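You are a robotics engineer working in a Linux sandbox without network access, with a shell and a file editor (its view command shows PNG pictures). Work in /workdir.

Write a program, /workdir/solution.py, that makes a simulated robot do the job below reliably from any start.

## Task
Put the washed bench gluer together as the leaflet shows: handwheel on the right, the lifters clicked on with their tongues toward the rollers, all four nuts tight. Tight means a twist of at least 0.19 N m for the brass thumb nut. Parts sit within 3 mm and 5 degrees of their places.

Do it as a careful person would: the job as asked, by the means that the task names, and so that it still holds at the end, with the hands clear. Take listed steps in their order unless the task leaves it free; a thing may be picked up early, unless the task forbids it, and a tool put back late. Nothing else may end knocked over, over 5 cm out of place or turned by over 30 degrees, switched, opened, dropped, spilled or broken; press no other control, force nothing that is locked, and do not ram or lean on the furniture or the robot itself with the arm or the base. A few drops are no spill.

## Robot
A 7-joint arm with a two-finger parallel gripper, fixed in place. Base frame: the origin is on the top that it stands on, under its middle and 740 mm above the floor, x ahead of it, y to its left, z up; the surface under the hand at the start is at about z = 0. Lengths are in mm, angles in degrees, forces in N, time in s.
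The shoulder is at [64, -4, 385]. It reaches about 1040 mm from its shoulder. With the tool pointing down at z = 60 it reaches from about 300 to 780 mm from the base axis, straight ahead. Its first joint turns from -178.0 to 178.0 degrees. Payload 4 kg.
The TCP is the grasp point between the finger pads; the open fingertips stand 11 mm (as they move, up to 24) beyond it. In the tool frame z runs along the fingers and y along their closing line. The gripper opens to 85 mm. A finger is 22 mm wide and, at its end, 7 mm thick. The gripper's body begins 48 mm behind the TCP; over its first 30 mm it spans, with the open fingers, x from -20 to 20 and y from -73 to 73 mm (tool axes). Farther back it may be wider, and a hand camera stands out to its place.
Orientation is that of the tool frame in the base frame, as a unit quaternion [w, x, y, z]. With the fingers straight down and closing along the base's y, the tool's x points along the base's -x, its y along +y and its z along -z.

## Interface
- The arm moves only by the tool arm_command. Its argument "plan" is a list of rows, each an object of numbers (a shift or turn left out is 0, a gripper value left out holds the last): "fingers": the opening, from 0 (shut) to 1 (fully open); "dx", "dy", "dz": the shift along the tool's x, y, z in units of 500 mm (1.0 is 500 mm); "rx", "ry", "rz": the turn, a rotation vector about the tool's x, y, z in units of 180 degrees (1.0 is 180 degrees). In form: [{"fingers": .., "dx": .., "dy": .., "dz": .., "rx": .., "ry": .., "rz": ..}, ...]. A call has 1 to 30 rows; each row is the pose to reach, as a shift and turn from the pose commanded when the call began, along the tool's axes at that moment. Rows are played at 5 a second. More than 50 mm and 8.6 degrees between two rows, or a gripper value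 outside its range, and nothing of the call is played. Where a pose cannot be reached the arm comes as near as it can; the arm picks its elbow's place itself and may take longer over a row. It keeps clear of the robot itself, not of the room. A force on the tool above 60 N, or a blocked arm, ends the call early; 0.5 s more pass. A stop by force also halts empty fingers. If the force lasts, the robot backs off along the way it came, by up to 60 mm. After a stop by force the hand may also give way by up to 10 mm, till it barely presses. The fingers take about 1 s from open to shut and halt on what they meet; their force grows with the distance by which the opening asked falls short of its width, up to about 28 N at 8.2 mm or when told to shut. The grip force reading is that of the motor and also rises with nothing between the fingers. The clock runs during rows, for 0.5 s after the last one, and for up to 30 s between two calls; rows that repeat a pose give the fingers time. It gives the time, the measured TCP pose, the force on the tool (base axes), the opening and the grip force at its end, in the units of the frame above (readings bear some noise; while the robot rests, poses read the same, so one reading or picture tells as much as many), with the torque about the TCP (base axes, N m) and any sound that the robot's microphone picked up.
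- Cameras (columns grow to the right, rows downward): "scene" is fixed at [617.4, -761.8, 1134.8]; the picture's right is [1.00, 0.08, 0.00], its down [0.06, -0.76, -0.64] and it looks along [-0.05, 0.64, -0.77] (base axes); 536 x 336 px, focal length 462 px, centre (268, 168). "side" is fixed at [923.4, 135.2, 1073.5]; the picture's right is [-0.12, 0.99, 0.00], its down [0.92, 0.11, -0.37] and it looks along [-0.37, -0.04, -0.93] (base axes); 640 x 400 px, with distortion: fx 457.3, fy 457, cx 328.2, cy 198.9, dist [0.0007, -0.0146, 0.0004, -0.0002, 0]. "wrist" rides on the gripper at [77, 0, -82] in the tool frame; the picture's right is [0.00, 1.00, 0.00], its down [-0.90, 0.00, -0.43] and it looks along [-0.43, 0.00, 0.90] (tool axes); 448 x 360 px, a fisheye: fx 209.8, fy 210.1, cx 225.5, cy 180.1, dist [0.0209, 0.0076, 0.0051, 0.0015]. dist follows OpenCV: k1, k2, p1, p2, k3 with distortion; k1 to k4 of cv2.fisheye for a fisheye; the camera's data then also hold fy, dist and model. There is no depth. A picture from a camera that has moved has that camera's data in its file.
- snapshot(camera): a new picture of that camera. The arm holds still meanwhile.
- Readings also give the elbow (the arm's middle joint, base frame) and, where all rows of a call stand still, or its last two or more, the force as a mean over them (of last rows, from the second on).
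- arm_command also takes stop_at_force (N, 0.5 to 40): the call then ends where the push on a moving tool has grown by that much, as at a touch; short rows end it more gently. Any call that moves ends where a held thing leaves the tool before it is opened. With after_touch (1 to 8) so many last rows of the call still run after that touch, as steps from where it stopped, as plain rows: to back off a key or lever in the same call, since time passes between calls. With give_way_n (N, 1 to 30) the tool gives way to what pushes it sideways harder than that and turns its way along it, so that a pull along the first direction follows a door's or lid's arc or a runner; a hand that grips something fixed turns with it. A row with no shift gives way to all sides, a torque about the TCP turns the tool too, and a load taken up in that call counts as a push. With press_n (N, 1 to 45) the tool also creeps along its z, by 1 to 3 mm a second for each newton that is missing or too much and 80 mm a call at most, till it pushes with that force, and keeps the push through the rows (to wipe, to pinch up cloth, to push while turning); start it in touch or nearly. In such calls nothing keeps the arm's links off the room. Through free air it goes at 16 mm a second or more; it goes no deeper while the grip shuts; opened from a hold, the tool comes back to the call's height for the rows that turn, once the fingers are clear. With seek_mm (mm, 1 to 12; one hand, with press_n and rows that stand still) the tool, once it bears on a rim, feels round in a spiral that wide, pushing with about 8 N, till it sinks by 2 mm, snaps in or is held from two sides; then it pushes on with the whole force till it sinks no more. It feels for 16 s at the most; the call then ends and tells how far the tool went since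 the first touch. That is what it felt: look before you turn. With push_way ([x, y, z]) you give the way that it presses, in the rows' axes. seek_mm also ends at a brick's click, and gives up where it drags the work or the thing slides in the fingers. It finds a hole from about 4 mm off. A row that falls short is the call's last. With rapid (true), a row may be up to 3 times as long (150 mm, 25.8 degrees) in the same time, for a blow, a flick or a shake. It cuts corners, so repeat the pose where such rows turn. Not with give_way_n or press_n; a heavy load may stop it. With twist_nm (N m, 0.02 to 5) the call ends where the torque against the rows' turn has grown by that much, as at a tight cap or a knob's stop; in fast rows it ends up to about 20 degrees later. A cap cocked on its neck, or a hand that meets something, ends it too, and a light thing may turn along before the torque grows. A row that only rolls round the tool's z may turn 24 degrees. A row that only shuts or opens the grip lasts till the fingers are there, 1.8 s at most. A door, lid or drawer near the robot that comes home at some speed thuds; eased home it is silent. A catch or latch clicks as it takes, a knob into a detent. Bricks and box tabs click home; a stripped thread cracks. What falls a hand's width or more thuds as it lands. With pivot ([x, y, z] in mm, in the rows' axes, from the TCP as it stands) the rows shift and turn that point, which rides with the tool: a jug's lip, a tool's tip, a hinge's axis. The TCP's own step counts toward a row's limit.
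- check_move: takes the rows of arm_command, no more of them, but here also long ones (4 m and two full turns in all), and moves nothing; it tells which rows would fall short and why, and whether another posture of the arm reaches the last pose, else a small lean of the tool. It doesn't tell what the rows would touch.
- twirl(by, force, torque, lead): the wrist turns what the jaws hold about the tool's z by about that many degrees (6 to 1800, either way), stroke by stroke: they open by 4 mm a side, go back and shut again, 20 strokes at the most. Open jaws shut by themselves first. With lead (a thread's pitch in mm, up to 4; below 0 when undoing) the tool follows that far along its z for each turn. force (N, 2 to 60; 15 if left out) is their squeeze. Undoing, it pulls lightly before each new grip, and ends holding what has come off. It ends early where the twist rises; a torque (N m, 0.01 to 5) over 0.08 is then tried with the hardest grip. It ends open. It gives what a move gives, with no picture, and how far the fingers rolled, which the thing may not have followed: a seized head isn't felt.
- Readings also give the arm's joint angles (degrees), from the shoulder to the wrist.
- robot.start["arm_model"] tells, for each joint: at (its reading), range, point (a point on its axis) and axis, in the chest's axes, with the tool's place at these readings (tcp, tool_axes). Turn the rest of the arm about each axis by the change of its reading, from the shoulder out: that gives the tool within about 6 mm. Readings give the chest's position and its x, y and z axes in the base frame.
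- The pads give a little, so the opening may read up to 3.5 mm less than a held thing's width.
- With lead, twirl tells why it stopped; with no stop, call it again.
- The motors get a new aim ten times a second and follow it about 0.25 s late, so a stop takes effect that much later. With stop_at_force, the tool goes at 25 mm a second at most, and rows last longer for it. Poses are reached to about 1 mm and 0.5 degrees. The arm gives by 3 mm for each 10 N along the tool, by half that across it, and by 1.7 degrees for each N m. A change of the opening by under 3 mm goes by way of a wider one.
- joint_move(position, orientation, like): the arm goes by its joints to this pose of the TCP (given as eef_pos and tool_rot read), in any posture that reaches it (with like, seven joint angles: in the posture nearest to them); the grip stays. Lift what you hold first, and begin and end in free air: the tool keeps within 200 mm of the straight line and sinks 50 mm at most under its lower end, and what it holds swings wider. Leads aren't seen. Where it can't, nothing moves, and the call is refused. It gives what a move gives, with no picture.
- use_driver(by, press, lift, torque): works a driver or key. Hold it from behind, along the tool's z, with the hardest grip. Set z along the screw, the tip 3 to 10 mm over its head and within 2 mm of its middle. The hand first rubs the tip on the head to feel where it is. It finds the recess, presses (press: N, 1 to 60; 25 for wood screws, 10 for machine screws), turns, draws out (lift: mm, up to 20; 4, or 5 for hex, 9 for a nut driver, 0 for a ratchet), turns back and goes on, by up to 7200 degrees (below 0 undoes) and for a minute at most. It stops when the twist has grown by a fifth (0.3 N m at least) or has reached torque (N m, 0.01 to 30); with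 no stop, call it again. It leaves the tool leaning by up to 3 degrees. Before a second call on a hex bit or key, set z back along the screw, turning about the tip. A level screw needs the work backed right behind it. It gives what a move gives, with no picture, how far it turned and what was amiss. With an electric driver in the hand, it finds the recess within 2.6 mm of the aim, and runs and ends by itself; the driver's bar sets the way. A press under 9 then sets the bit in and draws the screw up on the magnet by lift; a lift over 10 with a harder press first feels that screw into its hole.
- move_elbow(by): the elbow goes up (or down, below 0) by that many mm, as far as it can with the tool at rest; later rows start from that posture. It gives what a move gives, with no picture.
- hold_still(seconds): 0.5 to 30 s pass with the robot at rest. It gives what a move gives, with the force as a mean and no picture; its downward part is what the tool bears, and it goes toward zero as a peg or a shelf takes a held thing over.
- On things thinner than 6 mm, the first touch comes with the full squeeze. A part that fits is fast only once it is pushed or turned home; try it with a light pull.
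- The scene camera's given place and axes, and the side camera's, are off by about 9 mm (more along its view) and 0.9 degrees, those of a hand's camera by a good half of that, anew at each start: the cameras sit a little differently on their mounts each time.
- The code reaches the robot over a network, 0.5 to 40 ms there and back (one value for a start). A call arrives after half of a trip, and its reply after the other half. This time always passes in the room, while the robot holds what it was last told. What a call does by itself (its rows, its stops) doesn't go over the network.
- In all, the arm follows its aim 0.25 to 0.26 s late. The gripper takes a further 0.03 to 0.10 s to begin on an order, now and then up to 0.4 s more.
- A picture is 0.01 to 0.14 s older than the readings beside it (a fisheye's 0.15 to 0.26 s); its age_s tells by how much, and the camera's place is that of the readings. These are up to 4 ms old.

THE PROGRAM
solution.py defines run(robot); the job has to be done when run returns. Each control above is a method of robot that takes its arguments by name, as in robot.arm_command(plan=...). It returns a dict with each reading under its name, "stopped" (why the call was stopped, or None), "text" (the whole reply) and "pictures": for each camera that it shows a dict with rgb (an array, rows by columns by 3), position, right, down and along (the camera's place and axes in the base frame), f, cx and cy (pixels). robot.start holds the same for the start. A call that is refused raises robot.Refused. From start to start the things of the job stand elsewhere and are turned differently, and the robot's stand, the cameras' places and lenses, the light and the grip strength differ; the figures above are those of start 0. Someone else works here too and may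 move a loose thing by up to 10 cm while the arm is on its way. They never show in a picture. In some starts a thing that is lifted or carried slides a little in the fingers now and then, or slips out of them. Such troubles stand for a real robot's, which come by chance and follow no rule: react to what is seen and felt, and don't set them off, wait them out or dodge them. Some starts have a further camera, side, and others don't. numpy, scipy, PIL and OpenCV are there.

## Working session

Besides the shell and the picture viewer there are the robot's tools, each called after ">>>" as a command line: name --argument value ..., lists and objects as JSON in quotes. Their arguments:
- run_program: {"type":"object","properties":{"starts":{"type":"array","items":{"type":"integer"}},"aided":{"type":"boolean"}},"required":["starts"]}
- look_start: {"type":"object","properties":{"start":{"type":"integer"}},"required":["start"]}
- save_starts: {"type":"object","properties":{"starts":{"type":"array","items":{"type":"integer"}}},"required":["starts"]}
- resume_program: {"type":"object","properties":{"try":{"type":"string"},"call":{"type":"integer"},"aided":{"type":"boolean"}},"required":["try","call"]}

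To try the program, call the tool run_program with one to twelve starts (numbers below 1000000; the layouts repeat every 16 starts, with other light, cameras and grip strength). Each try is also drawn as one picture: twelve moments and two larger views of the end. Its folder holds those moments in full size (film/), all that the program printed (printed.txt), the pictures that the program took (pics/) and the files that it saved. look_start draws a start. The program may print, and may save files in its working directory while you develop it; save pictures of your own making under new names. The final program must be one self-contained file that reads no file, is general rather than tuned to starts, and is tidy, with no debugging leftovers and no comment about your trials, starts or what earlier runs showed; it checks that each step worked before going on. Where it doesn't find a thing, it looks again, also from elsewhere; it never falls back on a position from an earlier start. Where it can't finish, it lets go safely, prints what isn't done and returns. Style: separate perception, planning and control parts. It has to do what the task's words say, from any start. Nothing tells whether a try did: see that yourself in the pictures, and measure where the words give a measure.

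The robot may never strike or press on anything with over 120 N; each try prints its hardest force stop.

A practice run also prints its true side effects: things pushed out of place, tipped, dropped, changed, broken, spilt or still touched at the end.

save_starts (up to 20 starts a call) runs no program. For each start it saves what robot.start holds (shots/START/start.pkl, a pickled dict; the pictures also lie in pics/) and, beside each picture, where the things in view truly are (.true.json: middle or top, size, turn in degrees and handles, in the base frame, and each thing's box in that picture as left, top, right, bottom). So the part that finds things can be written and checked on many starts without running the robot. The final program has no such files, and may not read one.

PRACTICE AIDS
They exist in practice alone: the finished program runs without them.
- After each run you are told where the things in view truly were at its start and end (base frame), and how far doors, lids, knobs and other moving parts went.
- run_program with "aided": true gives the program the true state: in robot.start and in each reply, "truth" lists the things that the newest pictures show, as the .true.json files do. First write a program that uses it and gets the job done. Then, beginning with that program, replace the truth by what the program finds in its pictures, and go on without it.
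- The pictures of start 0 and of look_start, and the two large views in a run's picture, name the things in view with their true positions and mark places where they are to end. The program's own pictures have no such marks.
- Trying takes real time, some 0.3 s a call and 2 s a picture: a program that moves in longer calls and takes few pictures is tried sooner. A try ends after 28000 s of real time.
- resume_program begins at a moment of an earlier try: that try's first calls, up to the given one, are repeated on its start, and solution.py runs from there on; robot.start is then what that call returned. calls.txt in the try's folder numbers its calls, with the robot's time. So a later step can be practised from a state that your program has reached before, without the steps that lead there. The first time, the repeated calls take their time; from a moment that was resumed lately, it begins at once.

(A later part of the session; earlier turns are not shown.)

```bash
cd /workdir; cat src/d_percep.py src/e_find.py
```

```text
# ================================================================== perception

CAMERA_MOUNT = pose((77, 0, -82), turn_about(Y, -25.55) @ turn_about(Z, 90))


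def tones(rgb):
    """Each pixel's warmth, greenness and lightness, as logarithms: light and colour cast only shift them."""
    log = np.log(rgb + 6)
    return np.stack([log[..., 0] - log[..., 2], log[..., 1] - (log[..., 0] + log[..., 2]) / 2, log[..., 1]], -1)


def bench_tone(rgb):
    """The tones of the bench: the warmest of the common browns among these pixels."""
    found = tones(rgb.reshape(-1, 3))
    found = found[(np.abs(found[:, 1]) < 0.1) & (found[:, 2] > np.log(45))]
    counts, edges = np.histogram(found[:, 0], 70, (0.05, 0.75))
    counts = np.convolve(counts, np.hanning(11), "same")
    peaks = (counts >= np.roll(counts, 1)) & (counts >= np.roll(counts, -1)) & (counts >= 0.4 * counts.max())
    found = found[np.abs(found[:, 0] - edges[:-1][peaks][-1]) < 0.07]
    return np.r_[np.median(found[:, :2], 0), np.percentile(found[:, 2], 70)] if len(found) else np.array([0.3, 0, 4.9])


def paint_maps(rgb, bench):
    """How much each pixel looks like each paint, judged against the bench's tones."""
    warm, green, light = np.moveaxis(tones(cv2.GaussianBlur(rgb, (0, 0), 0.7)) - bench.astype(np.float32), -1, 0)
    blue = ramp(-warm, 0.5, 0.72) * ramp(green, 0.25, 0.15)
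    grey = ramp(-warm, 0.09, 0.18) * ramp(-warm, 0.8, 0.6) * ramp(np.abs(green), 0.18, 0.1)
    glint = ramp(rgb[..., :2].min(2), 225, 245)
    return {"blue": blue, "grey": grey, "steel": grey,
            "bench": ramp(np.abs(warm), 0.2, 0.1) * ramp(np.abs(green), 0.1, 0.05),
            "black": grey * (0.4 * ramp(light, 0.3, 0.0) + 0.6 * ramp(light, -0.3, -0.65)),
            "white": grey * ramp(light, -0.65, -0.3),
            "paper": grey * ramp(light, 0.05, 0.35),
            "brass": np.maximum(ramp(warm, 0.25, 0.45) * ramp(green, 0.02, 0.08), 0.6 * glint),
            "red": ramp(warm, 0.2, 0.4) * ramp(green, -0.08, -0.18),
            "wood": ramp(warm, 0.06, 0.16) * ramp(warm, 0.7, 0.5) * ramp(green, -0.08, -0.03)}


def sample(image, uv, how=cv2.INTER_LINEAR):
    uv = np.asarray(uv, np.float32)
    if uv.ndim == 2:
        return sample(image, uv[None], how)[0] if len(uv) else np.zeros((0,) + image.shape[2:])
    return cv2.remap(image, uv[..., 0], uv[..., 1], how)


class View:
    """A picture and its camera.  A picture from the hand also knows the tool's pose and opening."""

    def __init__(self, picture, opening=None, bench=None):
        self.rgb, self.bench = picture["rgb"].astype(np.float32), bench
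        u, _, vt = np.linalg.svd(np.array([picture[k] for k in ("right", "down", "along")]).T)
        self.given = pose(picture["position"], u @ vt)
        self.focus = np.array([picture["f"], picture.get("fy", picture["f"])])
        self.centre = np.array([picture["cx"], picture["cy"]])
        self.fisheye = picture.get("model") == "fisheye"
        self.dist = np.array(picture.get("dist", np.zeros(5)), float)
        self.opening = opening
        self.correct(np.eye(4), np.zeros(3), 7)

    def correct(self, mount, offset, margin=3):
        """Applies the mount's error (camera frame) and the readings' offset (base frame)."""
        self.pose = shifted(self.given, offset) @ mount
        self.eye = self.pose[:3, 3]
        self.tool = shifted(self.given, offset) @ inverse(CAMERA_MOUNT)
        self.clear = np.zeros(self.rgb.shape[:2], np.float32)
        self.clear[4:-4, 4:-4] = 1
        if self.fisheye:
            v, u = np.indices(self.clear.shape)
            self.clear[np.hypot(u - self.centre[0], v - self.centre[1]) > 1.07 * self.focus[0]] = 0
        if self.opening is not None:
            self.clear *= 1 - self.silhouette(hand_shape(self.opening).solids[:-2], self.tool, margin)

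    def paints(self):
        maps = paint_maps(self.rgb, bench_tone(self.rgb) if self.bench is None else self.bench)
        return {paint: (255 * m).astype(np.uint8) for paint, m in maps.items()}

    def paint_at(self, paint, uv):
        return sample(self.paints[paint], uv) / 255

    def slopes(self):
        """The products xx, xy and yy of the colours' relative slopes."""
        soft = cv2.GaussianBlur(self.rgb, (0, 0), 0.8)
        gx, gy = (cv2.Sobel(soft, -1, *d) / 8 / (soft.mean(2, keepdims=True) + 40) for d in ((1, 0), (0, 1)))
        return np.dstack([(gx * gx).mean(2), (gx * gy).mean(2), (gy * gy).mean(2)])

    def project(self, P, camera=None):
        camera = self.pose if camera is None else camera
        Q = (P - camera[:3, 3]) @ camera[:3, :3]
        k = self.dist
        if self.fisheye:
            r = np.hypot(Q[..., 0], Q[..., 1]) + 1e-9
            a = np.minimum(np.arctan2(r, Q[..., 2]), 1.45)
            scale = a * np.polyval([k[3], k[2], k[1], k[0], 1], a * a) / r
        else:
            depth = np.maximum(Q[..., 2], 1.0)
            scale = np.polyval([k[4], k[1], k[0], 1], np.minimum((Q[..., :2] ** 2).sum(-1) / depth ** 2, 1.0)) / depth
        return Q[..., :2] * scale[..., None] * self.focus + self.centre

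    def silhouette(self, solids, T, margin):
        mask = np.zeros(self.rgb.shape[:2], np.uint8)
        for solid in solids:
            uv = np.clip(self.project(apply(T, solid.wire)), -3000, 3000)
            cv2.fillConvexPoly(mask, cv2.convexHull(uv.round().astype(np.int32)), 1)
        return cv2.dilate(mask, np.ones((2 * margin + 1,) * 2, np.uint8))

    def sees(self, P, blockers=()):
        """Which points are in the picture and hidden neither by the hand nor by the given things."""
        seen = sample(self.clear, self.project(P)) > 0.99
        for thing in blockers:
            back = inverse(thing.T)
            eye, Q = apply(back, self.eye), apply(back, P)
            ray = unit(Q - eye)
            near = seen & (np.linalg.norm(eye - (ray @ eye)[:, None] * ray, axis=1) < thing.shape.radius + 1)
            if near.any():
                seen[near] = ~thing.shape.hides(eye, Q[near], -0.1)
        return seen


def visible_edges(shape, T, view, blockers):
    """The shape's edge points that the view shows, their directions, and a weight that is low where edges crowd."""
    eye = apply(inverse(T), view.eye)
    P, along = shape.edges(eye)
    keep = ~shape.hides(eye, P)
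    keep[keep] = view.sees(apply(T, P[keep]), blockers)
    P, along = P[keep], along[keep]
    uv = view.project(apply(T, P))
    step = view.project(apply(T, P + 0.1 * along)) - uv
    t = unit(step)
    weight = np.minimum(np.linalg.norm(step, axis=1) * 10 * shape.step / 2.5, 1.0)
    i, j = cKDTree(uv).query_pairs(3.5, output_type="ndarray").T
    across = np.abs((uv[i] - uv[j])[:, 0] * t[i, 1] - (uv[i] - uv[j])[:, 1] * t[i, 0])
    close = (across > 0.5) & (across < 2.2) & (np.abs((t[i] * t[j]).sum(1)) > 0.95)
    weight[np.union1d(i[close], j[close])] *= 0.2
    return P, along, weight


def measure_edges(view, W, along, reach):
    """Looks across each edge point for a step in colour: the picture's normal, the offset and the contrast."""
    uv = view.project(W)
    t = unit(view.project(W + 0.1 * along) - uv)
    n = np.c_[-t[:, 1], t[:, 0]]
    s = np.arange(-reach - 1.25, reach + 1.26, 0.25)
    lines = uv[:, None] + s[:, None] * n[:, None]
    profile = sum(sample(view.rgb, lines + k * t[:, None], cv2.INTER_CUBIC) for k in (-1, 0, 1)) / 3
    step, s = np.linalg.norm(profile[:, 6:] - profile[:, :-6], axis=2), s[3:-3]
    peak = (step[:, 1:-1] >= step[:, 2:]) & (step[:, 1:-1] > step[:, :-2])
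    merit = np.where(peak, np.sqrt(step[:, 1:-1]) * np.exp(-(s[1:-1] / reach) ** 2), 0)
    rows, i = np.arange(len(W)), merit.argmax(1) + 1
    a, b, c = step[rows, i - 1], step[rows, i], step[rows, i + 1]
    offset = s[i] + np.clip(0.125 * (a - c) / np.minimum(a - 2 * b + c, -1e-6), -0.2, 0.2)
    contrast = np.where(merit.max(1) > 0, b / (np.linalg.norm(profile[rows, i + 3], axis=1) + 60), 0)
    return n, offset, contrast


def edge_answers(view, slopes, W, along):
    """How clearly a picture's slopes show an edge at each of these points and in its direction, from 0 to 1."""
    uv = view.project(W)
    tx, ty = np.moveaxis(unit(view.project(W + 0.1 * along) - uv), -1, 0)
    xx, xy, yy = np.moveaxis(sample(slopes, uv), -1, 0)
    across = np.maximum(xx * ty * ty - 2 * xy * tx * ty + yy * tx * tx, 0)
    return ramp(np.sqrt(across) - np.sqrt(np.maximum(xx + yy - across, 0)), 0.005, 0.05) * sample(view.clear, uv)


def slide_to_fit(shape, T, view, moves, blockers=()):
    """Of the poses that these moves (base frame) make of T, the one whose edges answer best to the picture."""
    P, along, weight = (a[::2] for a in visible_edges(shape, T, view, blockers))
    if len(P) < 5:
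        return T
    poses = np.array(moves) @ T
    turns = poses[:, :3, :3].transpose(0, 2, 1)
    return poses[(edge_answers(view, view.slopes, P @ turns + poses[:, None, :3, 3], along @ turns) @ weight).argmax()]


def level_shifts(span, step):
    steps = np.arange(-span, span + step / 2, step)
    return [pose((x, y, 0)) for x in steps for y in steps]


def fit_pose(shape, T, views, slack, blockers=(), reaches=(4, 3, 2, 1.5), axes=np.eye(3), pivot=None):
    """Moves the shape till its edges lie on those in the pictures.

    slack: how far it may be off along (mm) and about (degrees) the given axes.
    """
    pivot = (shape.low + shape.high) / 2 if pivot is None else pivot
    prior, moved = 1 / np.maximum(np.r_[slack[:3], np.radians(slack[3:])], 1e-6) ** 2, np.zeros(6)
    for round_, reach in enumerate(reaches):
        if round_ % 2 == 0:
            edges = [visible_edges(shape, T, view, blockers) for view in views]
        centre, rows = apply(T, pivot), []
        for view, (P, along, weight) in zip(views, edges):
            if len(P) < 5:
                continue
            W = apply(T, P)
            n, offset, contrast = measure_edges(view, W, along @ T[:3, :3].T, reach)
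            g = ((view.project(W + 0.01 * np.eye(3)[:, None]) - view.project(W)) * n).sum(2).T * 100
            rows.append(np.c_[g @ axes, np.cross(W - centre, g) @ axes, offset, weight * ramp(contrast, 0.03, 0.14)])
        if not rows:
            break
        rows = np.vstack(rows)
        J, offset, weight, x = rows[:, :6], rows[:, 6], rows[:, 7], np.zeros(6)
        for i in range(5):
            w = weight / (1 + ((offset - J @ x) / (reach * (0.25 if i else 1.0))) ** 2)
            x = np.linalg.solve(J.T @ (J * w[:, None]) + np.diag(prior), J.T @ (w * offset) - prior * moved)
        moved += x
        T = pose(centre + axes @ x[:3], turn(axes @ x[3:])) @ pose(-centre) @ T
    return T


def evidence(shape, T, views, blockers=()):
    """The share of the shape's visible edges that the pictures show, the share of its skin in the right paint,
    and the share of it that the best view shows at all."""
    found = total = painted = skin = shown = 0.0
    for view in views:
        P, along, weight = visible_edges(shape, T, view, blockers)
        if len(P) < 5:
            continue
        play = np.clip(0.8 * view.focus[0] / np.linalg.norm(view.eye - apply(T, P.mean(0))), 1.0, 1.6)
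        _, offset, contrast = measure_edges(view, apply(T, P), along @ T[:3, :3].T, 2.0 * play)
        found += (weight * ramp(contrast, 0.04, 0.1) * ramp(np.abs(offset) / play, 1.3, 0.6)).sum()
        total += weight.sum()
        eye = apply(inverse(T), view.eye)
        facing = (unit(eye - shape.skin) * shape.skin_normals).sum(1)
        front = np.flatnonzero(facing > 0.15)
        front = front[~shape.hides(eye, shape.skin[front])]
        seen = front[view.sees(apply(T, shape.skin[front]), blockers)]
        shown = max(shown, facing[seen].sum() / (facing[front].sum() + 1e-9))
        area = facing / ((shape.skin - eye) ** 2).sum(1)
        for paint in set(shape.paint[seen]):
            i = seen[shape.paint[seen] == paint]
            painted += area[i] @ view.paint_at(paint, view.project(apply(T, shape.skin[i])))
            skin += area[i].sum()
    return found / (total + 3.0), painted / (skin + 1e-12), shown


def bench_around(thing, views, blockers):
    """The share of bare bench in a band around a thing's footprint, as far as the pictures show that band."""
    corners = apply(thing.T, thing.shape.corners)[:, :2]
    x, y = np.meshgrid(*[np.arange(a - 10, b + 10, 3.0) for a, b in zip(corners.min(0), corners.max(0))])
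    outside = (np.c_[x.ravel(), y.ravel(), np.ones(x.size)] @ ConvexHull(corners).equations.T).max(1)
    band = np.c_[x.ravel(), y.ravel(), np.zeros(x.size)][(outside > 4) & (outside < 10)]
    bare = seen = 0.1 * len(band)
    for view in views:
        shown = band[view.sees(band, [thing] + [t for t in blockers if t.kind is not LEAFLET])]
        bare, seen = bare + view.paint_at("bench", view.project(shown)).sum(), seen + len(shown)
    return bare / seen


class Chart:
    """A patch of the bench seen from straight above: the views' paints, laid on level planes and averaged."""

    def __init__(self, views, origin, half, cell, blockers=()):
        self.views, self.origin, self.cell, self.layers = views, origin, cell, {}
        self.grid = np.stack(np.meshgrid(*[np.arange(-h, h + cell / 2, cell) for h in half]), -1)
        self.clear = [(v.clear * np.prod([1 - v.silhouette(b.shape.solids, b.T, 0) for b in blockers], 0))
                      .astype(np.float32) for v in views]

    def layer(self, paint, z):
        if (paint, z) not in self.layers:
            P = apply(self.origin, np.dstack([self.grid, np.full(self.grid.shape[:2], z)]))
            total, weight = 0.0, 1e-3
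            for view, clear in zip(self.views, self.clear):
                uv, off = view.project(P), view.eye - P
                span = np.linalg.norm(off, axis=-1)
                w = sample(clear, uv) * (view.focus[0] / span) ** 2 * (off[..., 2] / span) ** 2
                total, weight = total + w * view.paint_at(paint, uv), weight + w
            self.layers[paint, z] = (total / weight).astype(np.float32)
        return self.layers[paint, z]

    def answers(self, paint, P, weights, yaws):
        """How a stencil (points with weights) answers to a paint, for each yaw and each cell."""
        r = int(np.linalg.norm(P[:, :2], axis=1).max() / self.cell) + 1
        answers = np.zeros((len(yaws), *self.grid.shape[:2]), np.float32)
        for (answer, yaw), z in itertools.product(zip(answers, yaws), np.unique(P[:, 2])):
            kernel, on = np.zeros((2 * r + 1,) * 2, np.float32), P[:, 2] == z
            i, j = ((P[on] @ turn_about(Z, yaw).T)[:, 1::-1] / self.cell).round().astype(int).T + r
            np.add.at(kernel, (i, j), weights[on])
            answer += cv2.filter2D(self.layer(paint, z), -1, kernel, borderType=cv2.BORDER_CONSTANT)
        return answers

    def peaks(self, answers, yaws, count, apart, least, merit=1.0):
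        """The level poses at which the answers peak, ranked by answer times merit."""
        best, ranked = answers.max(0), (answers * merit).max(0)
        size = 2 * int(apart / self.cell) + 1
        highest = cv2.dilate(best, cv2.getStructuringElement(cv2.MORPH_ELLIPSE, (size, size)))
        cells = sorted(zip(*np.nonzero((best == highest) & (best > least))), key=lambda cell: -ranked[cell])
        return [self.origin @ flat_pose(*self.grid[i, j], 0, yaws[answers[:, i, j].argmax()]) for i, j in cells[:count]]


def outline_stencil(kind, lie, cell, rim):
    """Points with positive weight over the thing's footprint and with negative weight just around it."""
    painted = Shape([s for s in kind.shape.solids if s.paint == kind.paint], step=8.0)
    corners = apply(lie, painted.corners)
    low, high = corners.min(0), corners.max(0)
    step = 0.7 * cell
    x, y = np.meshgrid(*[np.arange(low[i] - rim - step / 2, high[i] + rim + step, step) for i in (0, 1)])
    P = np.c_[x.ravel(), y.ravel(), np.full(x.size, round(0.4 * low[2] + 0.6 * min(high[2], 40)))]
    back = inverse(lie)
    inside = painted.hides(apply(back, 1e5 * Z), apply(back, P - 100 * Z), 0.0)
    gap = cv2.distanceTransform((~inside).reshape(x.shape).astype(np.uint8), cv2.DIST_L2, 3).ravel() * step
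    around = (gap > cell) & (gap <= rim + cell)
    weights = inside / inside.sum() - 0.8 * around / around.sum()
    return P[weights != 0], weights[weights != 0]


def leaflet_stencil():
    def sheet(xs, zs):
        return np.array([(x, -96 + z * 151 / 265, z) for x in xs for z in zs])
    heights = (25.0, 90.0, 170.0, 240.0)
    on = sheet(np.linspace(-200, 200, 21), heights)
    off = np.vstack([sheet((-250, -235, 235, 250), heights), sheet(np.linspace(-200, 200, 9), (290.0,)),
                     [(x, -115, 0) for x in np.linspace(-200, 200, 9)]])
    return np.vstack([on, off]), np.r_[np.full(len(on), 1 / len(on)), np.full(len(off), -0.8 / len(off))]


def guess_frames(views, centre, half):
    """The two likeliest rough poses of the frame; each may be turned by half a turn."""
    chart, yaws = Chart(views, flat_pose(*centre[:2]), (half, half), 6.0), np.arange(0, 180, 4.0)
    return chart.peaks(chart.answers("grey", *outline_stencil(FRAME, np.eye(4), 6.0, 40.0), yaws), yaws, 2, 120, 0.25)


def sight_frame(view, T):
    """The frame near T as one view shows it, while the camera's mounting is not yet known well."""
    tries = []
    for rise in (0, -8, 8):
        U = slide_to_fit(FRAME.shape, shifted(T, rise * Z), view, level_shifts(22, 2.0))
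        U = fit_pose(FRAME.shape, U, [view], (10, 10, 10, 2, 2, 4), reaches=(5, 4, 3, 2, 1.5, 1.5))
        tries.append(Thing(FRAME, U, evidence(FRAME.shape, U, [view])[0], view))
        if tries[-1].score > 0.72:
            break
    return max(tries, key=lambda t: t.score)


def find_frame(view, centre):
    """The frame anywhere around centre, or None."""
    tries = [sight_frame(view, guess @ flat_pose(0, -8, 0, yaw) @ pose(8 * Y))
             for guess in guess_frames([view], centre, 330) for yaw in (0, 180)]
    return max((t for t in tries if t.score > 0.55), key=lambda t: t.score, default=None)


def solve_mount(sightings, offset):
    """The hand camera's mounting error and the frame's level pose that explain all sightings of the frame."""
    P = FRAME.shape.points[::len(FRAME.shape.points) // 40]
    marks = []
    for sighting in sightings:
        view, W = sighting.view, apply(sighting.T, P)
        seen = view.sees(W)
        marks.append((view, P[seen], view.project(W[seen])))

    def unpack(x):
        return pose(x[:3], turn(np.radians(x[3:6]))), flat_pose(*x[6:])

    def misfit(x):
        mount, T = unpack(x)
        off = [(v.project(apply(T, Q), shifted(v.given, offset) @ mount) - uv).ravel() for v, Q, uv in marks]
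        return np.concatenate(off + [x[:3] / 15, x[3:6] / 1.5, x[8:9] / 0.15])

    T = sightings[0].T
    return unpack(least_squares(misfit, np.r_[np.zeros(6), T[:2, 3], 0, yaw_of(T)], loss="soft_l1", f_scale=0.5).x)


def find_leaflet(views, frame):
    """The leaflet's stand behind the frame, or None."""
    chart, yaws = Chart(views, frame.T @ pose(300 * Y), (560, 340), 10.0), np.arange(-44, 45, 4.0)
    tries = []
    for T in chart.peaks(chart.answers("paper", *leaflet_stencil(), yaws), yaws, 3, 50, 0.1):
        T = fit_pose(LEAFLET.shape, T, views, (20, 20, 0, 0, 0, 6), [frame], reaches=(8, 6, 4, 3, 2, 2))
        tries.append(Thing(LEAFLET, T, evidence(LEAFLET.shape, T, views, [frame])[0]))
    return max(tries, key=lambda t: t.score, default=None)


def bench_tone_around(view, frame):
    P = apply(frame.T, [(x, y, 0) for x in range(-250, 251, 6) for y in range(-160, 131, 6)])
    return bench_tone(sample(view.rgb, view.project(P[view.sees(P, [frame])])))


def best_views(views, point, blockers, count):
    """The views that show a point largest, from directions that differ."""
    merit = {v: v.focus[0] / np.linalg.norm(v.eye - point) * unit(v.eye - point)[2]
             for v in views if v.sees(point[None], blockers)[0]}
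    chosen = []
    while merit and len(chosen) < count:
        chosen.append(max(merit, key=merit.get))
        seen_from = unit(chosen[-1].eye - point)
        merit = {v: m * (0.6 + 0.4 * ramp(degrees_apart(unit(v.eye - point), seen_from), 0, 30))
                 for v, m in merit.items() if v is not chosen[-1]}
    return chosen


def judge(kind, T, views, blockers, expected=False):
    """How well the pictures bear out a thing at T, from 0 to 1.

    Sheen can wash out a paint, so clear edges will do, the more so where the thing is expected.
    """
    edges, paint, shown = evidence(kind.shape, T, views, blockers)
    return edges * max(ramp(paint, 0.05, 0.55), ramp(edges + 0.17 * expected, 0.62, 0.86)) * ramp(shown, 0.1, 0.35 if expected else 0.55)


def fit_thing(kind, starts, views, blockers, expected=False):
    """The thing that fits the views best near one of these poses; it keeps its height and lean if that will do."""
    def fits(poses, slack):
        poses = [fit_pose(kind.shape, T, views, slack, blockers, (4, 3, 2.5, 2, 1.5, 1.5), pivot=kind.middle)
                 for T in poses]
        return sorted((Thing(kind, T, judge(kind, T, views, blockers, expected)) for T in poses), key=lambda t: -t.score)

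    def slid(T):
        middle = apply(T, kind.middle)
        moves = [shift @ pose(middle, turn_about(Z, yaw)) @ pose(-middle)
                 for shift in level_shifts(12, 2.0) for yaw in ((0,) if kind.spin is Z else (-6, 0, 6))]
        return slide_to_fit(kind.shape, T, views[0], moves, blockers)

    level, free = (6, 6, 0.3, 0.2, 0.2, 8), (6, 6, 6, 6, 6, 8)
    tries = fits(starts, level)
    if 0.2 < tries[0].score < 0.78:
        tries = sorted(tries + fits([slid(t.T) for t in tries[:2]], level), key=lambda t: -t.score)
    if 0.15 < tries[0].score < 0.78:
        freed = fits([t.T for t in tries[:3]], free)[0]
        lowest = apply(freed.T, kind.shape.corners)[:, 2].min()
        borne = lowest < 4 or any(gap(kind.shape, freed.T, t, 4.0) < 3 for t in blockers)
        if freed.score > tries[0].score + 0.08 and lowest > -2.5 and borne:
            return freed
    return tries[0]


def likelihood(thing):
    """A fit's score, raised with the edges that it shows from above: of two fits alike, the richer is the truer."""
    eye = apply(inverse(thing.T), thing.middle + (60, 40, 250))
    return thing.score * np.sum(~thing.shape.hides(eye, thing.shape.points)) ** 0.3


@functools.lru_cache(maxsize=None)
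def stencil_for(kind, lie, cell):
    return outline_stencil(kind, kind.lies[lie], cell, 7.0)


def candidates(kind, chart, blockers, lie, wanted):
    """Things of a kind that the chart and its views may show in one way of lying, till enough are found."""
    turns = (0,) if lie == 0 and kind.turns_alike else (0, 180)
    steps = 1 if kind.spin is Z and lie == 0 else int(np.clip(kind.length / 5, 12, 30))
    yaws = np.arange(steps * len(turns)) * 180 / steps
    P, weights = stencil_for(kind, lie, chart.cell)
    bench = chart.answers("bench", P, np.minimum(weights, 0) / np.minimum(weights, 0).sum(), yaws)
    found = []
    for place in chart.peaks(chart.answers(kind.paint, P, weights, yaws), yaws, 20, 0.35 * kind.length, 0.13, ramp(bench, -0.1, 0.65)):
        starts = [Thing(kind, place @ flat_pose(0, 0, z - kind.heights[0], yaw) @ kind.lies[lie])
                  for yaw in turns for z in (kind.heights if lie == 0 else kind.heights[:1])]
        views = best_views(chart.views, apply(place, kind.shape.high[2] * Z), blockers, 3)
        if views and not all(overlaps(t, blockers + [t for t in found if t.score > 0.7]) for t in starts):
            found.append(fit_thing(kind, [t.T for t in starts], views, blockers))
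            found[-1].score *= ramp(bench_around(found[-1], views, blockers), 0.25, 0.6)
        if len(found) > wanted + 4 or sum(t.score > 0.7 for t in found) >= wanted:
            break
    return found


def fit_held(kind, in_hand, pads, view, blockers):
    """A held thing as a view shows it, given its last pose in the tool frame and the pads' middle there.

    The pads leave it few ways to move, so a freer fit is taken only where it explains the picture clearly better.
    """
    def fit(start, slack, price):
        U = fit_pose(kind.shape, start, [view], slack, blockers, (5, 4, 3, 2, 1.5, 1.5), axes, pivot)
        deeper = ramp((pads - apply(inverse(view.tool) @ U, pivot))[2], 1.5, 4.0)
        found = Thing(kind, U, judge(kind, U, [view], blockers, True) - price - 0.12 * deeper)
        log("   fit", found.score + price, apply(inverse(view.tool) @ U, pivot) - pads, np.degrees(rotvec_of(axes.T @ U[:3, :3] @ T[:3, :3].T @ axes))[1])
        return found

    T, axes, pivot = view.tool @ in_hand, view.tool[:3, :3], apply(inverse(in_hand), pads)
    fits = [Thing(kind, T, judge(kind, T, [view], blockers, True) - 0.03),
            fit(T, (2, 0, 0, 0, 0, 0), 0.0), fit(T, (4, 0, 4, 0, 6, 0), 0.08)]
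    if max(t.score for t in fits) < 0.55:
        at = view.tool @ pose(pads)
        slides = [at @ pose((x, 0, z), turn_about(Y, tilt)) @ inverse(at)
                  for x in np.arange(-12, 12.1, 1.5) for z in range(-3, 13, 3) for tilt in range(-28, 29, 4)]
        fits.append(fit(slide_to_fit(kind.shape, T, view, slides, blockers), (4, 0, 4, 0, 6, 0), 0.12))
    return max(fits, key=lambda t: t.score)


def fit_seated(kind, goal, views, blockers, rises=(0,)):
    """A part in its guides as the views show it: it may stand too high or be tipped, but hardly sit off to a side."""
    poses = [fit_pose(kind.shape, shifted(goal, rise * Z), views, (0.4, 0.4, 4, 2, 2, 0.4), blockers, (4, 3, 2, 1.5, 1.5))
             for rise in rises]
    return max((Thing(kind, T, judge(kind, T, views, blockers, True)) for T in poses), key=lambda t: t.score)


def highest_rise(thing, goal):
    """How far the thing's highest-standing end is above where it would be at the goal."""
    ends = np.array([(x, y, 0) for x in (thing.shape.low[0], thing.shape.high[0]) for y in (thing.shape.low[1], thing.shape.high[1])])
    ends = ends * (1, thing.kind.spin is not X, 1)
    return (apply(thing.T, ends) - apply(goal, ends))[:, 2].max()
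```

```bash
cd /workdir; cat src/e_search.py src/f_scene.py src/g_plan.py
```

```text
def changes(before, after, place):
    """How much each pixel of a view differs from an earlier view from nearly the same spot; shade counts less."""
    marks = place + 50.0 * np.array(list(itertools.product((-1, 1), repeat=3)))
    warp = np.linalg.lstsq(np.c_[after.project(marks), np.ones(8)], before.project(marks), rcond=None)[0].T
    aligned = cv2.warpAffine(before.rgb, warp, after.clear.shape[::-1], flags=cv2.INTER_LINEAR | cv2.WARP_INVERSE_MAP)
    old, new = (tones(cv2.GaussianBlur(rgb, (0, 0), 0.8)) for rgb in (aligned, after.rgb))
    new -= np.median((new - old)[after.clear > 0], 0)
    near = np.ones((3, 3), np.uint8)
    more, less = (new - cv2.dilate(old, near)) / (0.12, 0.08, 0.2), (cv2.erode(old, near) - new) / (0.12, 0.08, 0.4)
    return ramp(np.maximum(more, less).max(2), 0.3, 0.9)


def paint_votes(kind, view, known, changed=None):
    """How much each pixel speaks for (up to 0.6) or against (down to -0.4) a thing not yet known being seen there."""
    paint = view.paints[kind.paint] / 255
    if changed is not None:
        return (changed * (0.25 + 0.75 * paint) - 0.4).astype(np.float32)
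    greys = {"grey", "steel", "white", "black", "paper"}
    alike = greys if kind.paint in greys else {kind.paint}
    explained = sum(view.silhouette([s for s in t.shape.solids if s.paint in alike], t.T, 1) for t in known) > 0
    return np.where(explained & (paint > 0.4), 0.15 * (paint - 0.4), paint - 0.4).astype(np.float32)


class Volume:
    """A block of space in cells: each one's distance from the known things, and each view's vote on it."""

    def __init__(self, views, votes, low, high, cell, known):
        self.views, self.low, self.cell = views, np.asarray(low, float), cell
        self.points = np.stack(np.meshgrid(*[np.arange(a, b + cell, cell) for a, b in zip(low, high)], indexing="ij"), -1)
        self.size = self.points.shape[:3]
        chunks = np.array_split(self.points.reshape(-1, 3), self.points.size // 12000 + 1)
        self.free = np.concatenate([np.min([P[:, 2]] + [t.shape.clearance(apply(inverse(t.T), P)) for t in known], 0)
                                    for P in chunks])
        self.votes = np.vstack([np.transpose([v.sees(P, known) * sample(m, v.project(P)) for v, m in zip(views, votes)])
                                for P in chunks]).astype(np.float32)

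    def best_place(self, radius):
        """The middle of the lump of this radius that has the strongest votes."""
        total = gaussian_filter((self.votes.sum(1) * (self.free > 0)).reshape(self.size), 5 / self.cell, mode="constant")
        place, strong = self.points[np.unravel_index(total.argmax(), self.size)], self.points[total > total.max() - 0.4]
        for _ in range(4):
            place = strong[np.linalg.norm(strong - place, axis=1) < radius].mean(0)
        return place

    def merit(self, P, N, R, middles):
        """How well surface points with normals, turned by each R about each middle, fit the votes and rest on something."""
        W = P @ R.transpose(0, 2, 1) + middles[:, None]
        cells = np.rint((W - self.low) / self.cell).astype(np.int32)
        index = np.ravel_multi_index(np.moveaxis(cells, -1, 0), self.size, mode="clip")
        outside = ((cells < 0) | (cells >= self.size)).any(2)
        toward = unit(np.array([v.eye for v in self.views]) - middles[:, None]) @ R
        facing = np.maximum(N @ toward.transpose(0, 2, 1), 0)
        free = self.free[index]
        return (4 * (facing * self.votes[index]).mean((1, 2)) - outside.mean(1)
                - 2 * ramp(-free, 0.5 * self.cell, 2 * self.cell).mean(1) - 0.2 * ramp(free.min(1), self.cell, 4 * self.cell))


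def likely_poses(kind, volume, place, count):
    """Unlike poses near a place that suit a volume's votes and its views' edges, found by climbing from many random ones."""
    rng, shape = np.random.default_rng(0), kind.shape
    bulk = Shape([Box(*zip(shape.low, shape.high))]) if kind is TROUGH else shape
    skin, edges = rng.permutation(np.flatnonzero(bulk.paint == kind.paint))[:110], rng.permutation(len(shape.points))[:70]
    P, N = bulk.skin[skin] - kind.middle, bulk.skin_normals[skin]
    extent = np.linalg.norm(P, axis=1).max()

    def merit(R, middles, slopes):
        turns = R.transpose(0, 2, 1)
        W, along = (shape.points[edges] - kind.middle) @ turns + middles[:, None], shape.tangents[edges] @ turns
        answers = sum(edge_answers(view, s, W, along).mean(1) for view, s in zip(volume.views, slopes))
        return volume.merit(P, N, R, middles) + EW * answers / len(volume.views)

    R = Rotation.from_quat(rng.normal(size=(2400, 4))).as_matrix()
    middles = place + rng.normal(size=(2400, 3)) * 0.25 * extent
    for step, blur, keep in STAGES:
        slopes = [cv2.GaussianBlur(view.slopes, (0, 0), blur) for view in volume.views] if blur else []
        merits = merit(R, middles, slopes)
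        for _ in range(8):
            turned = Rotation.from_rotvec(step * rng.normal(size=middles.shape)).as_matrix() @ R
            moved = middles + 0.5 * step * extent * rng.normal(size=middles.shape)
            tried = merit(turned, moved, slopes)
            better = tried > merits
            R[better], middles[better], merits[better] = turned[better], moved[better], tried[better]
        best = np.argsort(-merits)[:keep]
        R, middles = R[best], middles[best]
    poses = []
    for T in (pose(middle, turned) @ pose(-kind.middle) for middle, turned in zip(middles, R)):
        if len(poses) < count and not any(alike_poses(kind, T, other) for other in poses):
            poses.append(T)
    return poses

EW, STAGES = 3.0, ((0.25, 0, 1800), (0.17, 0, 1200), (0.13, 3.0, 600), (0.08, 2.0, 300), (0.05, 1.5, 300), (0.03, 1.0, 300))

def alike_poses(kind, A, B):
    """Whether two poses put a thing in nearly the same room."""
    marks = kind.shape.corners if kind.spin is None else np.outer((-12, 12), kind.spin) + kind.middle
    return any(np.linalg.norm(apply(A @ twin, marks) - apply(B, marks), axis=1).max() < 4 + 0.04 * kind.length for twin in kind.twins)


def fit_anyhow(kind, place, views, votes, known):
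    """The thing near a place that fits the views best, however it may lie on or against the known things."""
    half = np.linalg.norm(kind.shape.high - kind.shape.low) * 0.6 + 12
    low, high = place - half, place + half
    low[2], high[2] = max(low[2], -6), min(high[2], 170)
    near = [t for t in known if t.shape.clearance(apply(inverse(t.T), [place]))[0] < half + 80]
    volume = Volume(views, votes, low, high, max(half / 24, 2.0), near)

    def fit(T, reaches):
        T = fit_pose(kind.shape, T, views, (5, 5, 5, 12, 12, 12), near, reaches, pivot=kind.middle)
        room = min([apply(T, kind.shape.corners)[:, 2].min()] + [gap(kind.shape, T, t, 10.0) for t in near])
        return Thing(kind, T, judge(kind, T, views, near, True) * ramp(room, -7, -2) * ramp(room, 12, 4))

    tries = sorted((fit(T, (5, 4, 3, 2)) for T in likely_poses(kind, volume, place, 30)), key=likelihood, reverse=True)
    starts = [t.T for t in tries[:6]] + [tries[0].T @ kind.turned(axis, 180) for axis in (X, Y, Z) if kind.spin is not Z]
    best = max((fit(T, (4, 3, 2.5, 2, 1.5, 1.5)) for T in starts), key=likelihood)
    nudges = [nudge for axis in (X, Y, Z, -X, -Y, -Z) for nudge in (pose(0.08 * half * axis), kind.turned(axis, 14))]
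    for _ in range(4):
        if best.score < 0.75:
            nudged = max((fit(best.T @ nudge, (4, 3, 2.5, 2, 1.5, 1.5)) for nudge in nudges), key=likelihood)
            if likelihood(nudged) < 1.03 * likelihood(best):
                break
            best = nudged
    return best


class Scene:
    """What is known of the bench: fixed things, fitted parts, loose things, and doubtful sightings."""

    CERTAIN, SURE, DOUBTFUL = 0.7, 0.55, 0.3
    SEARCH_ORDER = (TABLE, GLUE_ROLLER, FEED_ROLLER, TROUGH, ROLLER_REST, TABLE_REST, BLOCK, LIFTER, NUT, STRAP)

    def __init__(self):
        self.frame, self.bare = None, []
        self.fixed = [Thing(STAND, np.eye(4)), Thing(POST, flat_pose(-70, 175))]
        self.fitted, self.loose, self.hints, self.dropped = [], [], [], set()

    def things(self, *without):
        return [t for t in self.fixed + self.fitted + self.loose if t not in without]

    def missing(self, kind, trust=SURE):
        return kind.count - sum(t.kind is kind and t.trust >= trust for t in self.loose + self.fitted)

    def review(self, view):
        """Refits the loose things that a view shows from close by, and forgets those that are gone."""
        for thing in [t for t in self.loose if np.linalg.norm(view.eye - t.middle) < 290]:
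            others, kind = self.things(thing), thing.kind
            if evidence(kind.shape, thing.T, [view], others)[2] > 0.45:
                about = pose(thing.middle, turn_about(Z, 180)) @ pose(-thing.middle)
                found = fit_thing(kind, [thing.T] + [about @ thing.T] * (not kind.turns_alike), [view], others, True)
                if found.score > min(0.5, 0.8 * thing.score):
                    thing.T, thing.score = found.T, found.score
                elif found.score < self.DOUBTFUL:
                    self.loose.remove(thing)
                else:
                    thing.score = min(thing.score, self.SURE + 0.05)

    def discover(self, views, origin, half, fallen=()):
        """Looks in a patch of the bench for the things that are missing or not certain.

        fallen: the kinds that are sought in every way of lying, not just upright.
        """
        chart = Chart(views, origin, half, 2.5, self.fixed + self.fitted)
        for kind in self.SEARCH_ORDER:
            missing = self.missing(kind, self.CERTAIN)
            if missing > 0:
                certain = self.things(*[t for t in self.loose if t.trust < self.CERTAIN])
                found = [thing for lie in range(kind.distinct_lies if kind in fallen else 1)
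                         for thing in candidates(kind, chart, certain, lie, missing)]
                for thing in sorted(found, key=self.plausibility, reverse=True):
                    if not overlaps(thing, certain):
                        self.add(thing)

    def plausibility(self, thing):
        """Things stand upright as a rule, unless one of their kind has been dropped."""
        return likelihood(thing) * (1.0 if thing.T[2, 2] > 0.5 or thing.kind in self.dropped else 0.8)

    def outdoes(self, thing, rival):
        if thing.kind is rival.kind:
            return self.plausibility(thing) > self.plausibility(rival)
        return thing.score > max(self.CERTAIN, rival.score + 0.1)

    def add(self, thing):
        """Notes a sighting.  It replaces worse ones at its place; what is doubtful or one too many is kept as a hint."""
        rivals = [t for t in self.loose if overlaps(thing, [t])]
        if thing.score < self.DOUBTFUL or not all(self.outdoes(thing, t) for t in rivals):
            return
        for rival in rivals:
            if rival.kind is thing.kind:
                rival.setbacks *= alike_poses(thing.kind, rival.T, thing.T)
                rival.T, rival.score = thing.T, thing.score
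                thing = rival
            self.loose.remove(rival)
        (self.loose if thing.score > self.SURE or rivals else self.hints).append(thing)
        alike = sorted((t for t in self.loose if t.kind is thing.kind), key=lambda t: -t.trust)
        for extra in alike[thing.kind.count - sum(t.kind is thing.kind for t in self.fitted):]:
            if extra.score < self.CERTAIN:
                self.loose.remove(extra)
                self.hints.append(extra)

    def map_bare_bench(self, views):
        """Notes spots of bench, each with the distance to the nearest edge or thing that is not a known part."""
        chart = Chart(views, self.frame.T, (600, 300), 5.0, self.fixed)
        spots = apply(chart.origin, np.dstack([chart.grid, np.zeros(chart.grid.shape[:2])]))
        bare = chart.layer("bench", 0) > 0.5
        for part in (t for t in self.loose if t.kind in PARTS and t.kind is not TABLE):
            bare |= part.shape.clearance(apply(inverse(part.T), spots.reshape(-1, 3))).reshape(bare.shape) < 12
        bare = np.pad(cv2.medianBlur(bare.astype(np.uint8), 3), 1)
        room = cv2.distanceTransform(bare, cv2.DIST_L2, 5)[1:-1, 1:-1] * chart.cell
        self.bare = [(p, r) for p, r in zip(spots[::3, ::3].reshape(-1, 3), room[::3, ::3].ravel()) if r > 25]

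    def outline(self):
        return ConvexHull([spot[:2] for spot, _ in self.bare]).equations

    def inland(self, point):
        """How far a point is from the edge of the bench, as far as that has been seen."""
        return 25 - (self.outline @ (*point[:2], 1)).max()


# ==================================================================== planning

class Trouble(Exception):
    """A step did not go as it should."""


class Reach:
    """What the arm reaches with its elbow up.

    A tool pose has six coordinates here, in which straight lines keep the joints in range: the wrist's bearing
    and radius about the first joint, the TCP's height, the tool's lean (two) and its roll.
    """

    DOWN = np.diag([1.0, -1.0, -1.0])
    NEAREST, FARTHEST = 258.0, 722.0
    MOST_SWING, LEAST_BEND, MOST_BEND, MOST_ROLL = 85.0, 16.0, 108.0, 163.0
    LINK_RADII = np.r_[np.full(5, 80.0), np.linspace(80, 58, 8)]

    def __init__(self, start):
        model = start["arm_model"]
        points = np.array(model["point"] + [model["tcp"]]) + start["chest position"]
        self.shoulder = np.r_[points[0, :2], points[1, 2]]
        self.upper, self.fore, self.hand = np.linalg.norm(np.diff(points[1::2], axis=0), axis=1)
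        self.points, self.axes, self.angles = points, np.array(model["axis"]), np.radians(model["at"])

    def wrist(self, T):
        return T[:3, 3] - self.hand * T[:3, 2]

    def coordinates(self, T):
        off = self.wrist(T) - self.shoulder
        bearing = np.arctan2(off[1], off[0])
        R = turn(-bearing * Z) @ T[:3, :3]
        lean = unit([R[1, 2], -R[0, 2], 0]) * np.arccos(np.clip(-R[2, 2], -1, 1))
        x = turn(-lean) @ R[:, 0]
        return np.array([bearing, np.hypot(off[0], off[1]), T[2, 3], lean[0], lean[1], np.arctan2(x[1], x[0])])

    def pose_at(self, coordinates):
        """The pose with these coordinates, drawn in or pushed out to where the wrist can be."""
        bearing, radius, height, lean_x, lean_y, roll = coordinates
        R = turn(bearing * Z) @ turn((lean_x, lean_y, 0)) @ turn(roll * Z) @ self.DOWN
        rise = height - self.hand * R[2, 2] - self.shoulder[2]
        radius = np.clip(radius, *np.sqrt(np.maximum(np.square([self.NEAREST - 4, self.FARTHEST + 3]) - rise ** 2, 0)))
        return pose(self.shoulder + (radius * np.cos(bearing), radius * np.sin(bearing), rise) + self.hand * R[:, 2], R)

    def elbow(self, T):
        off = self.wrist(T) - self.shoulder
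        span = np.linalg.norm(off)
        along = (self.upper ** 2 - self.fore ** 2 + span ** 2) / (2 * span)
        up = unit(Z - off * off[2] / span ** 2)
        return self.shoulder + along * off / span + np.sqrt(max(self.upper ** 2 - along ** 2, 0)) * up

    def joints(self, T):
        """Roughly the joint angles at T."""
        bearing, *_, roll = np.degrees(self.coordinates(T))
        elbow, outward = self.elbow(T), turn_about(Z, bearing)
        upper, fore = (np.degrees(np.arctan2(d @ outward[:, 0], d[2])) for d in (elbow - self.shoulder, self.wrist(T) - elbow))
        R = (outward @ turn_about(Y, fore)).T @ T[:3, :3]
        side = 1 if R[0, 2] >= 0 else -1
        swing, twist = np.degrees([np.arctan2(side * R[1, 2], side * R[0, 2]), np.arctan2(side * R[2, 1], -side * R[2, 0])])
        return np.array([bearing, upper, 0, (fore - upper) % 360, -swing, side * degrees_apart(R[:, 2], Z),
                         roll + (-twist - roll) % 360 - 180])

    def strain(self, T):
        """A cost that grows toward the arm's limits and toward a straight wrist, and is infinite beyond them.

        With the wrist nearly straight or bent backward, the tool must not lean out of the arm's plane.
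        """
        span = np.linalg.norm(self.wrist(T) - self.shoulder)
        if not self.NEAREST <= span <= self.FARTHEST:
            return np.inf
        bearing, _, _, _, swing, bend, roll = self.joints(T)
        sideways = abs(bend * np.sin(np.radians(swing)))
        if (abs(bearing) > 150 or abs(swing) > self.MOST_SWING or abs(roll) > self.MOST_ROLL
                or not -20 < bend < self.MOST_BEND or (bend < self.LEAST_BEND and sideways > 4)):
            return np.inf
        return (3 * ramp(self.MOST_ROLL - abs(roll), 35, 0) + 9 * ramp(bend - self.LEAST_BEND, 10, -20)
                + ramp(self.MOST_SWING - abs(swing), 35, 0) + 2 * ramp(self.FARTHEST - span, 25, 0) + 2 * ramp(span - self.NEAREST, 32, 0))

    def links(self, T, elbow=None):
        """Points along the upper arm and the forearm."""
        elbow = self.elbow(T) if elbow is None else elbow
        return np.vstack([np.linspace(self.shoulder, elbow, 8)[3:], np.linspace(elbow, self.wrist(T), 8)])

    def chain(self, angles):
        """A point on each joint's axis followed by the TCP, and the axes, at these joint angles."""
        points, axes = self.points.copy(), self.axes.copy()
        for i, angle in enumerate(angles - self.angles):
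            R = turn(axes[i] * angle)
            points[i:], axes[i:] = points[i] + (points[i:] - points[i]) @ R.T, axes[i:] @ R.T
        return points, axes

    def drifting_elbows(self, joints, path):
        """Where the elbow will be along a path: the arm takes the least joint motion, so a roll swings it aside."""
        angles = np.radians(joints)
        points, axes = self.chain(angles)
        for A, B in zip(path, path[1:]):
            jacobian = np.c_[np.cross(axes, points[-1] - points[:-1]), axes].T
            angles = angles + np.linalg.pinv(jacobian) @ np.r_[B[:3, 3] - A[:3, 3], rotvec_of(B[:3, :3] @ A[:3, :3].T)]
            points, axes = self.chain(angles)
            yield points[3]


class Space:
    """The free room among some things on the bench, for the hand and what it carries."""

    WALL_BEHIND_FRAME = 460.0

    def __init__(self, reach, things, level):
        self.reach, self.things, self.level = reach, things, level
        self.tall = [t for t in things if t.kind in (LEAFLET, POST)]
        self.frames = [inverse(t.T) for t in things if t.kind is FRAME]

    def wall_gaps(self, P):
        return self.WALL_BEHIND_FRAME - apply(self.frames[0], P)[:, 1] if self.frames else np.full(len(P), 1e3)

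    def room(self, shape, T, horizon):
        corners = apply(T, shape.corners)
        least = min(horizon, corners[:, 2].min() - self.level, self.wall_gaps(corners).min())
        return min([least] + [gap(shape, T, thing, horizon) for thing in self.things])

    def link_gaps(self, T, elbow=None):
        """The gaps between the arm's links and each of the wall and the tall things."""
        links = self.reach.links(T, elbow)
        gaps = [self.wall_gaps(links)] + [t.shape.clearance(apply(inverse(t.T), links)) for t in self.tall]
        return (np.array(gaps) - self.reach.LINK_RADII).min(1)

    def arm_room(self, T, opening, horizon, load=None):
        """The least gap around the hand, the arm, and a load given as (shape, pose in the tool frame)."""
        least = min(self.room(hand_shape(opening), T, horizon), self.link_gaps(T).min())
        return least if load is None else min(least, self.room(load[0], T @ load[1], horizon))

    def stretch(self, joints, path):
        """How many steps of a path can be gone before the drifting elbow must be brought back over the arm."""
        for i, (T, elbow) in enumerate(zip(path[1:], self.reach.drifting_elbows(joints, path))):
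            most_off, margin = (170.0, 45.0) if i >= 3 else (np.inf, 12.0)
            if (np.linalg.norm(elbow - self.reach.elbow(T)) > most_off
                    or (self.link_gaps(T, elbow) < np.minimum(margin, self.link_gaps(T) - 12)).any()):
                return i
        return len(path) - 1

    def leg(self, a, b):
        steps = np.abs(b - a) / (25 / max(a[1], b[1]), 25, 25, 0.08, 0.08, 0.12)
        return [self.reach.pose_at(s) for s in np.linspace(a, b, int(np.linalg.norm(steps)) + 2)[1:]]

    def route(self, A, B, opening, load=None, last_joint=0.0):
        """Poses that lead from A to B: up, across at the lowest free height, and down.  None if there is no way."""
        a, b = self.reach.coordinates(A), self.reach.coordinates(B)
        a[5] += 2 * np.pi * round((np.radians(last_joint) - a[5]) / (2 * np.pi))
        rooms = [self.arm_room(T, opening, 30.0, load) - 2.0 for T in (A, B)]
        if distance(A, B) < 25 and angle_between(A, B) < 10 and abs(a[5] - b[5]) < 1:
            return [B]
        for margin in (22.0, 10.0, 3.0):
            for height in np.arange(min(a[2], b[2]), max(a[2], b[2], 420) + 30, 30):
                over_a, over_b = (np.r_[s[:2], max(s[2], height), s[3:]] for s in (a, b))
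                legs = (self.leg(a, over_a), self.leg(over_a, over_b), self.leg(over_b, b))
                needs = (min(margin, rooms[0]), margin, min(margin, rooms[1]))
                if all(self.arm_room(T, opening, margin, load) >= needs[i] for i in (1, 0, 2) for T in legs[i]):
                    return sum(legs, [])[:-1] + [B]
        return None

    def viewpoints(self, target, span, now, wish=None):
        """Tool poses from which the hand camera looks at target, the handiest first.

        wish: the tool's lean toward the robot and its roll; without one, upright and rolled as it is now.
        """
        off, firm = target - self.reach.shoulder, 3 if wish else 1
        wish = wish or (0, np.degrees(self.reach.coordinates(now)[5]))
        options = []
        for lean, roll, far in itertools.product((0, -12, 12, -25, 25, -40), range(-150, 151, 25), (1.0, 1.25, 1.6)):
            R = (turn(np.arctan2(off[1], off[0]) * Z) @ turn_about(Y, lean) @ turn_about(Z, roll)
                 @ self.reach.DOWN @ CAMERA_MOUNT[:3, :3])
            T = pose(target - far * span * R[:, 2], R) @ inverse(CAMERA_MOUNT)
            cost = (self.reach.strain(T) + firm * (0.15 * abs(lean - wish[0]) + abs(np.radians(roll - wish[1])))
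                    + 25 * (far - 1) + 0.25 * max(degrees_apart(R[:, 2], -Z) - 30, 0))
            if np.isfinite(cost):
                options.append((cost, T))
        for _, T in sorted(options, key=lambda option: option[0]):
            eye = apply(T, CAMERA_MOUNT[:3, 3])
            hidden = any(t.shape.hides(apply(inverse(t.T), eye), apply(inverse(t.T), [target]))[0] for t in self.tall)
            if not hidden and self.arm_room(T, 85, 30.0) >= 27.0:
                yield T
```

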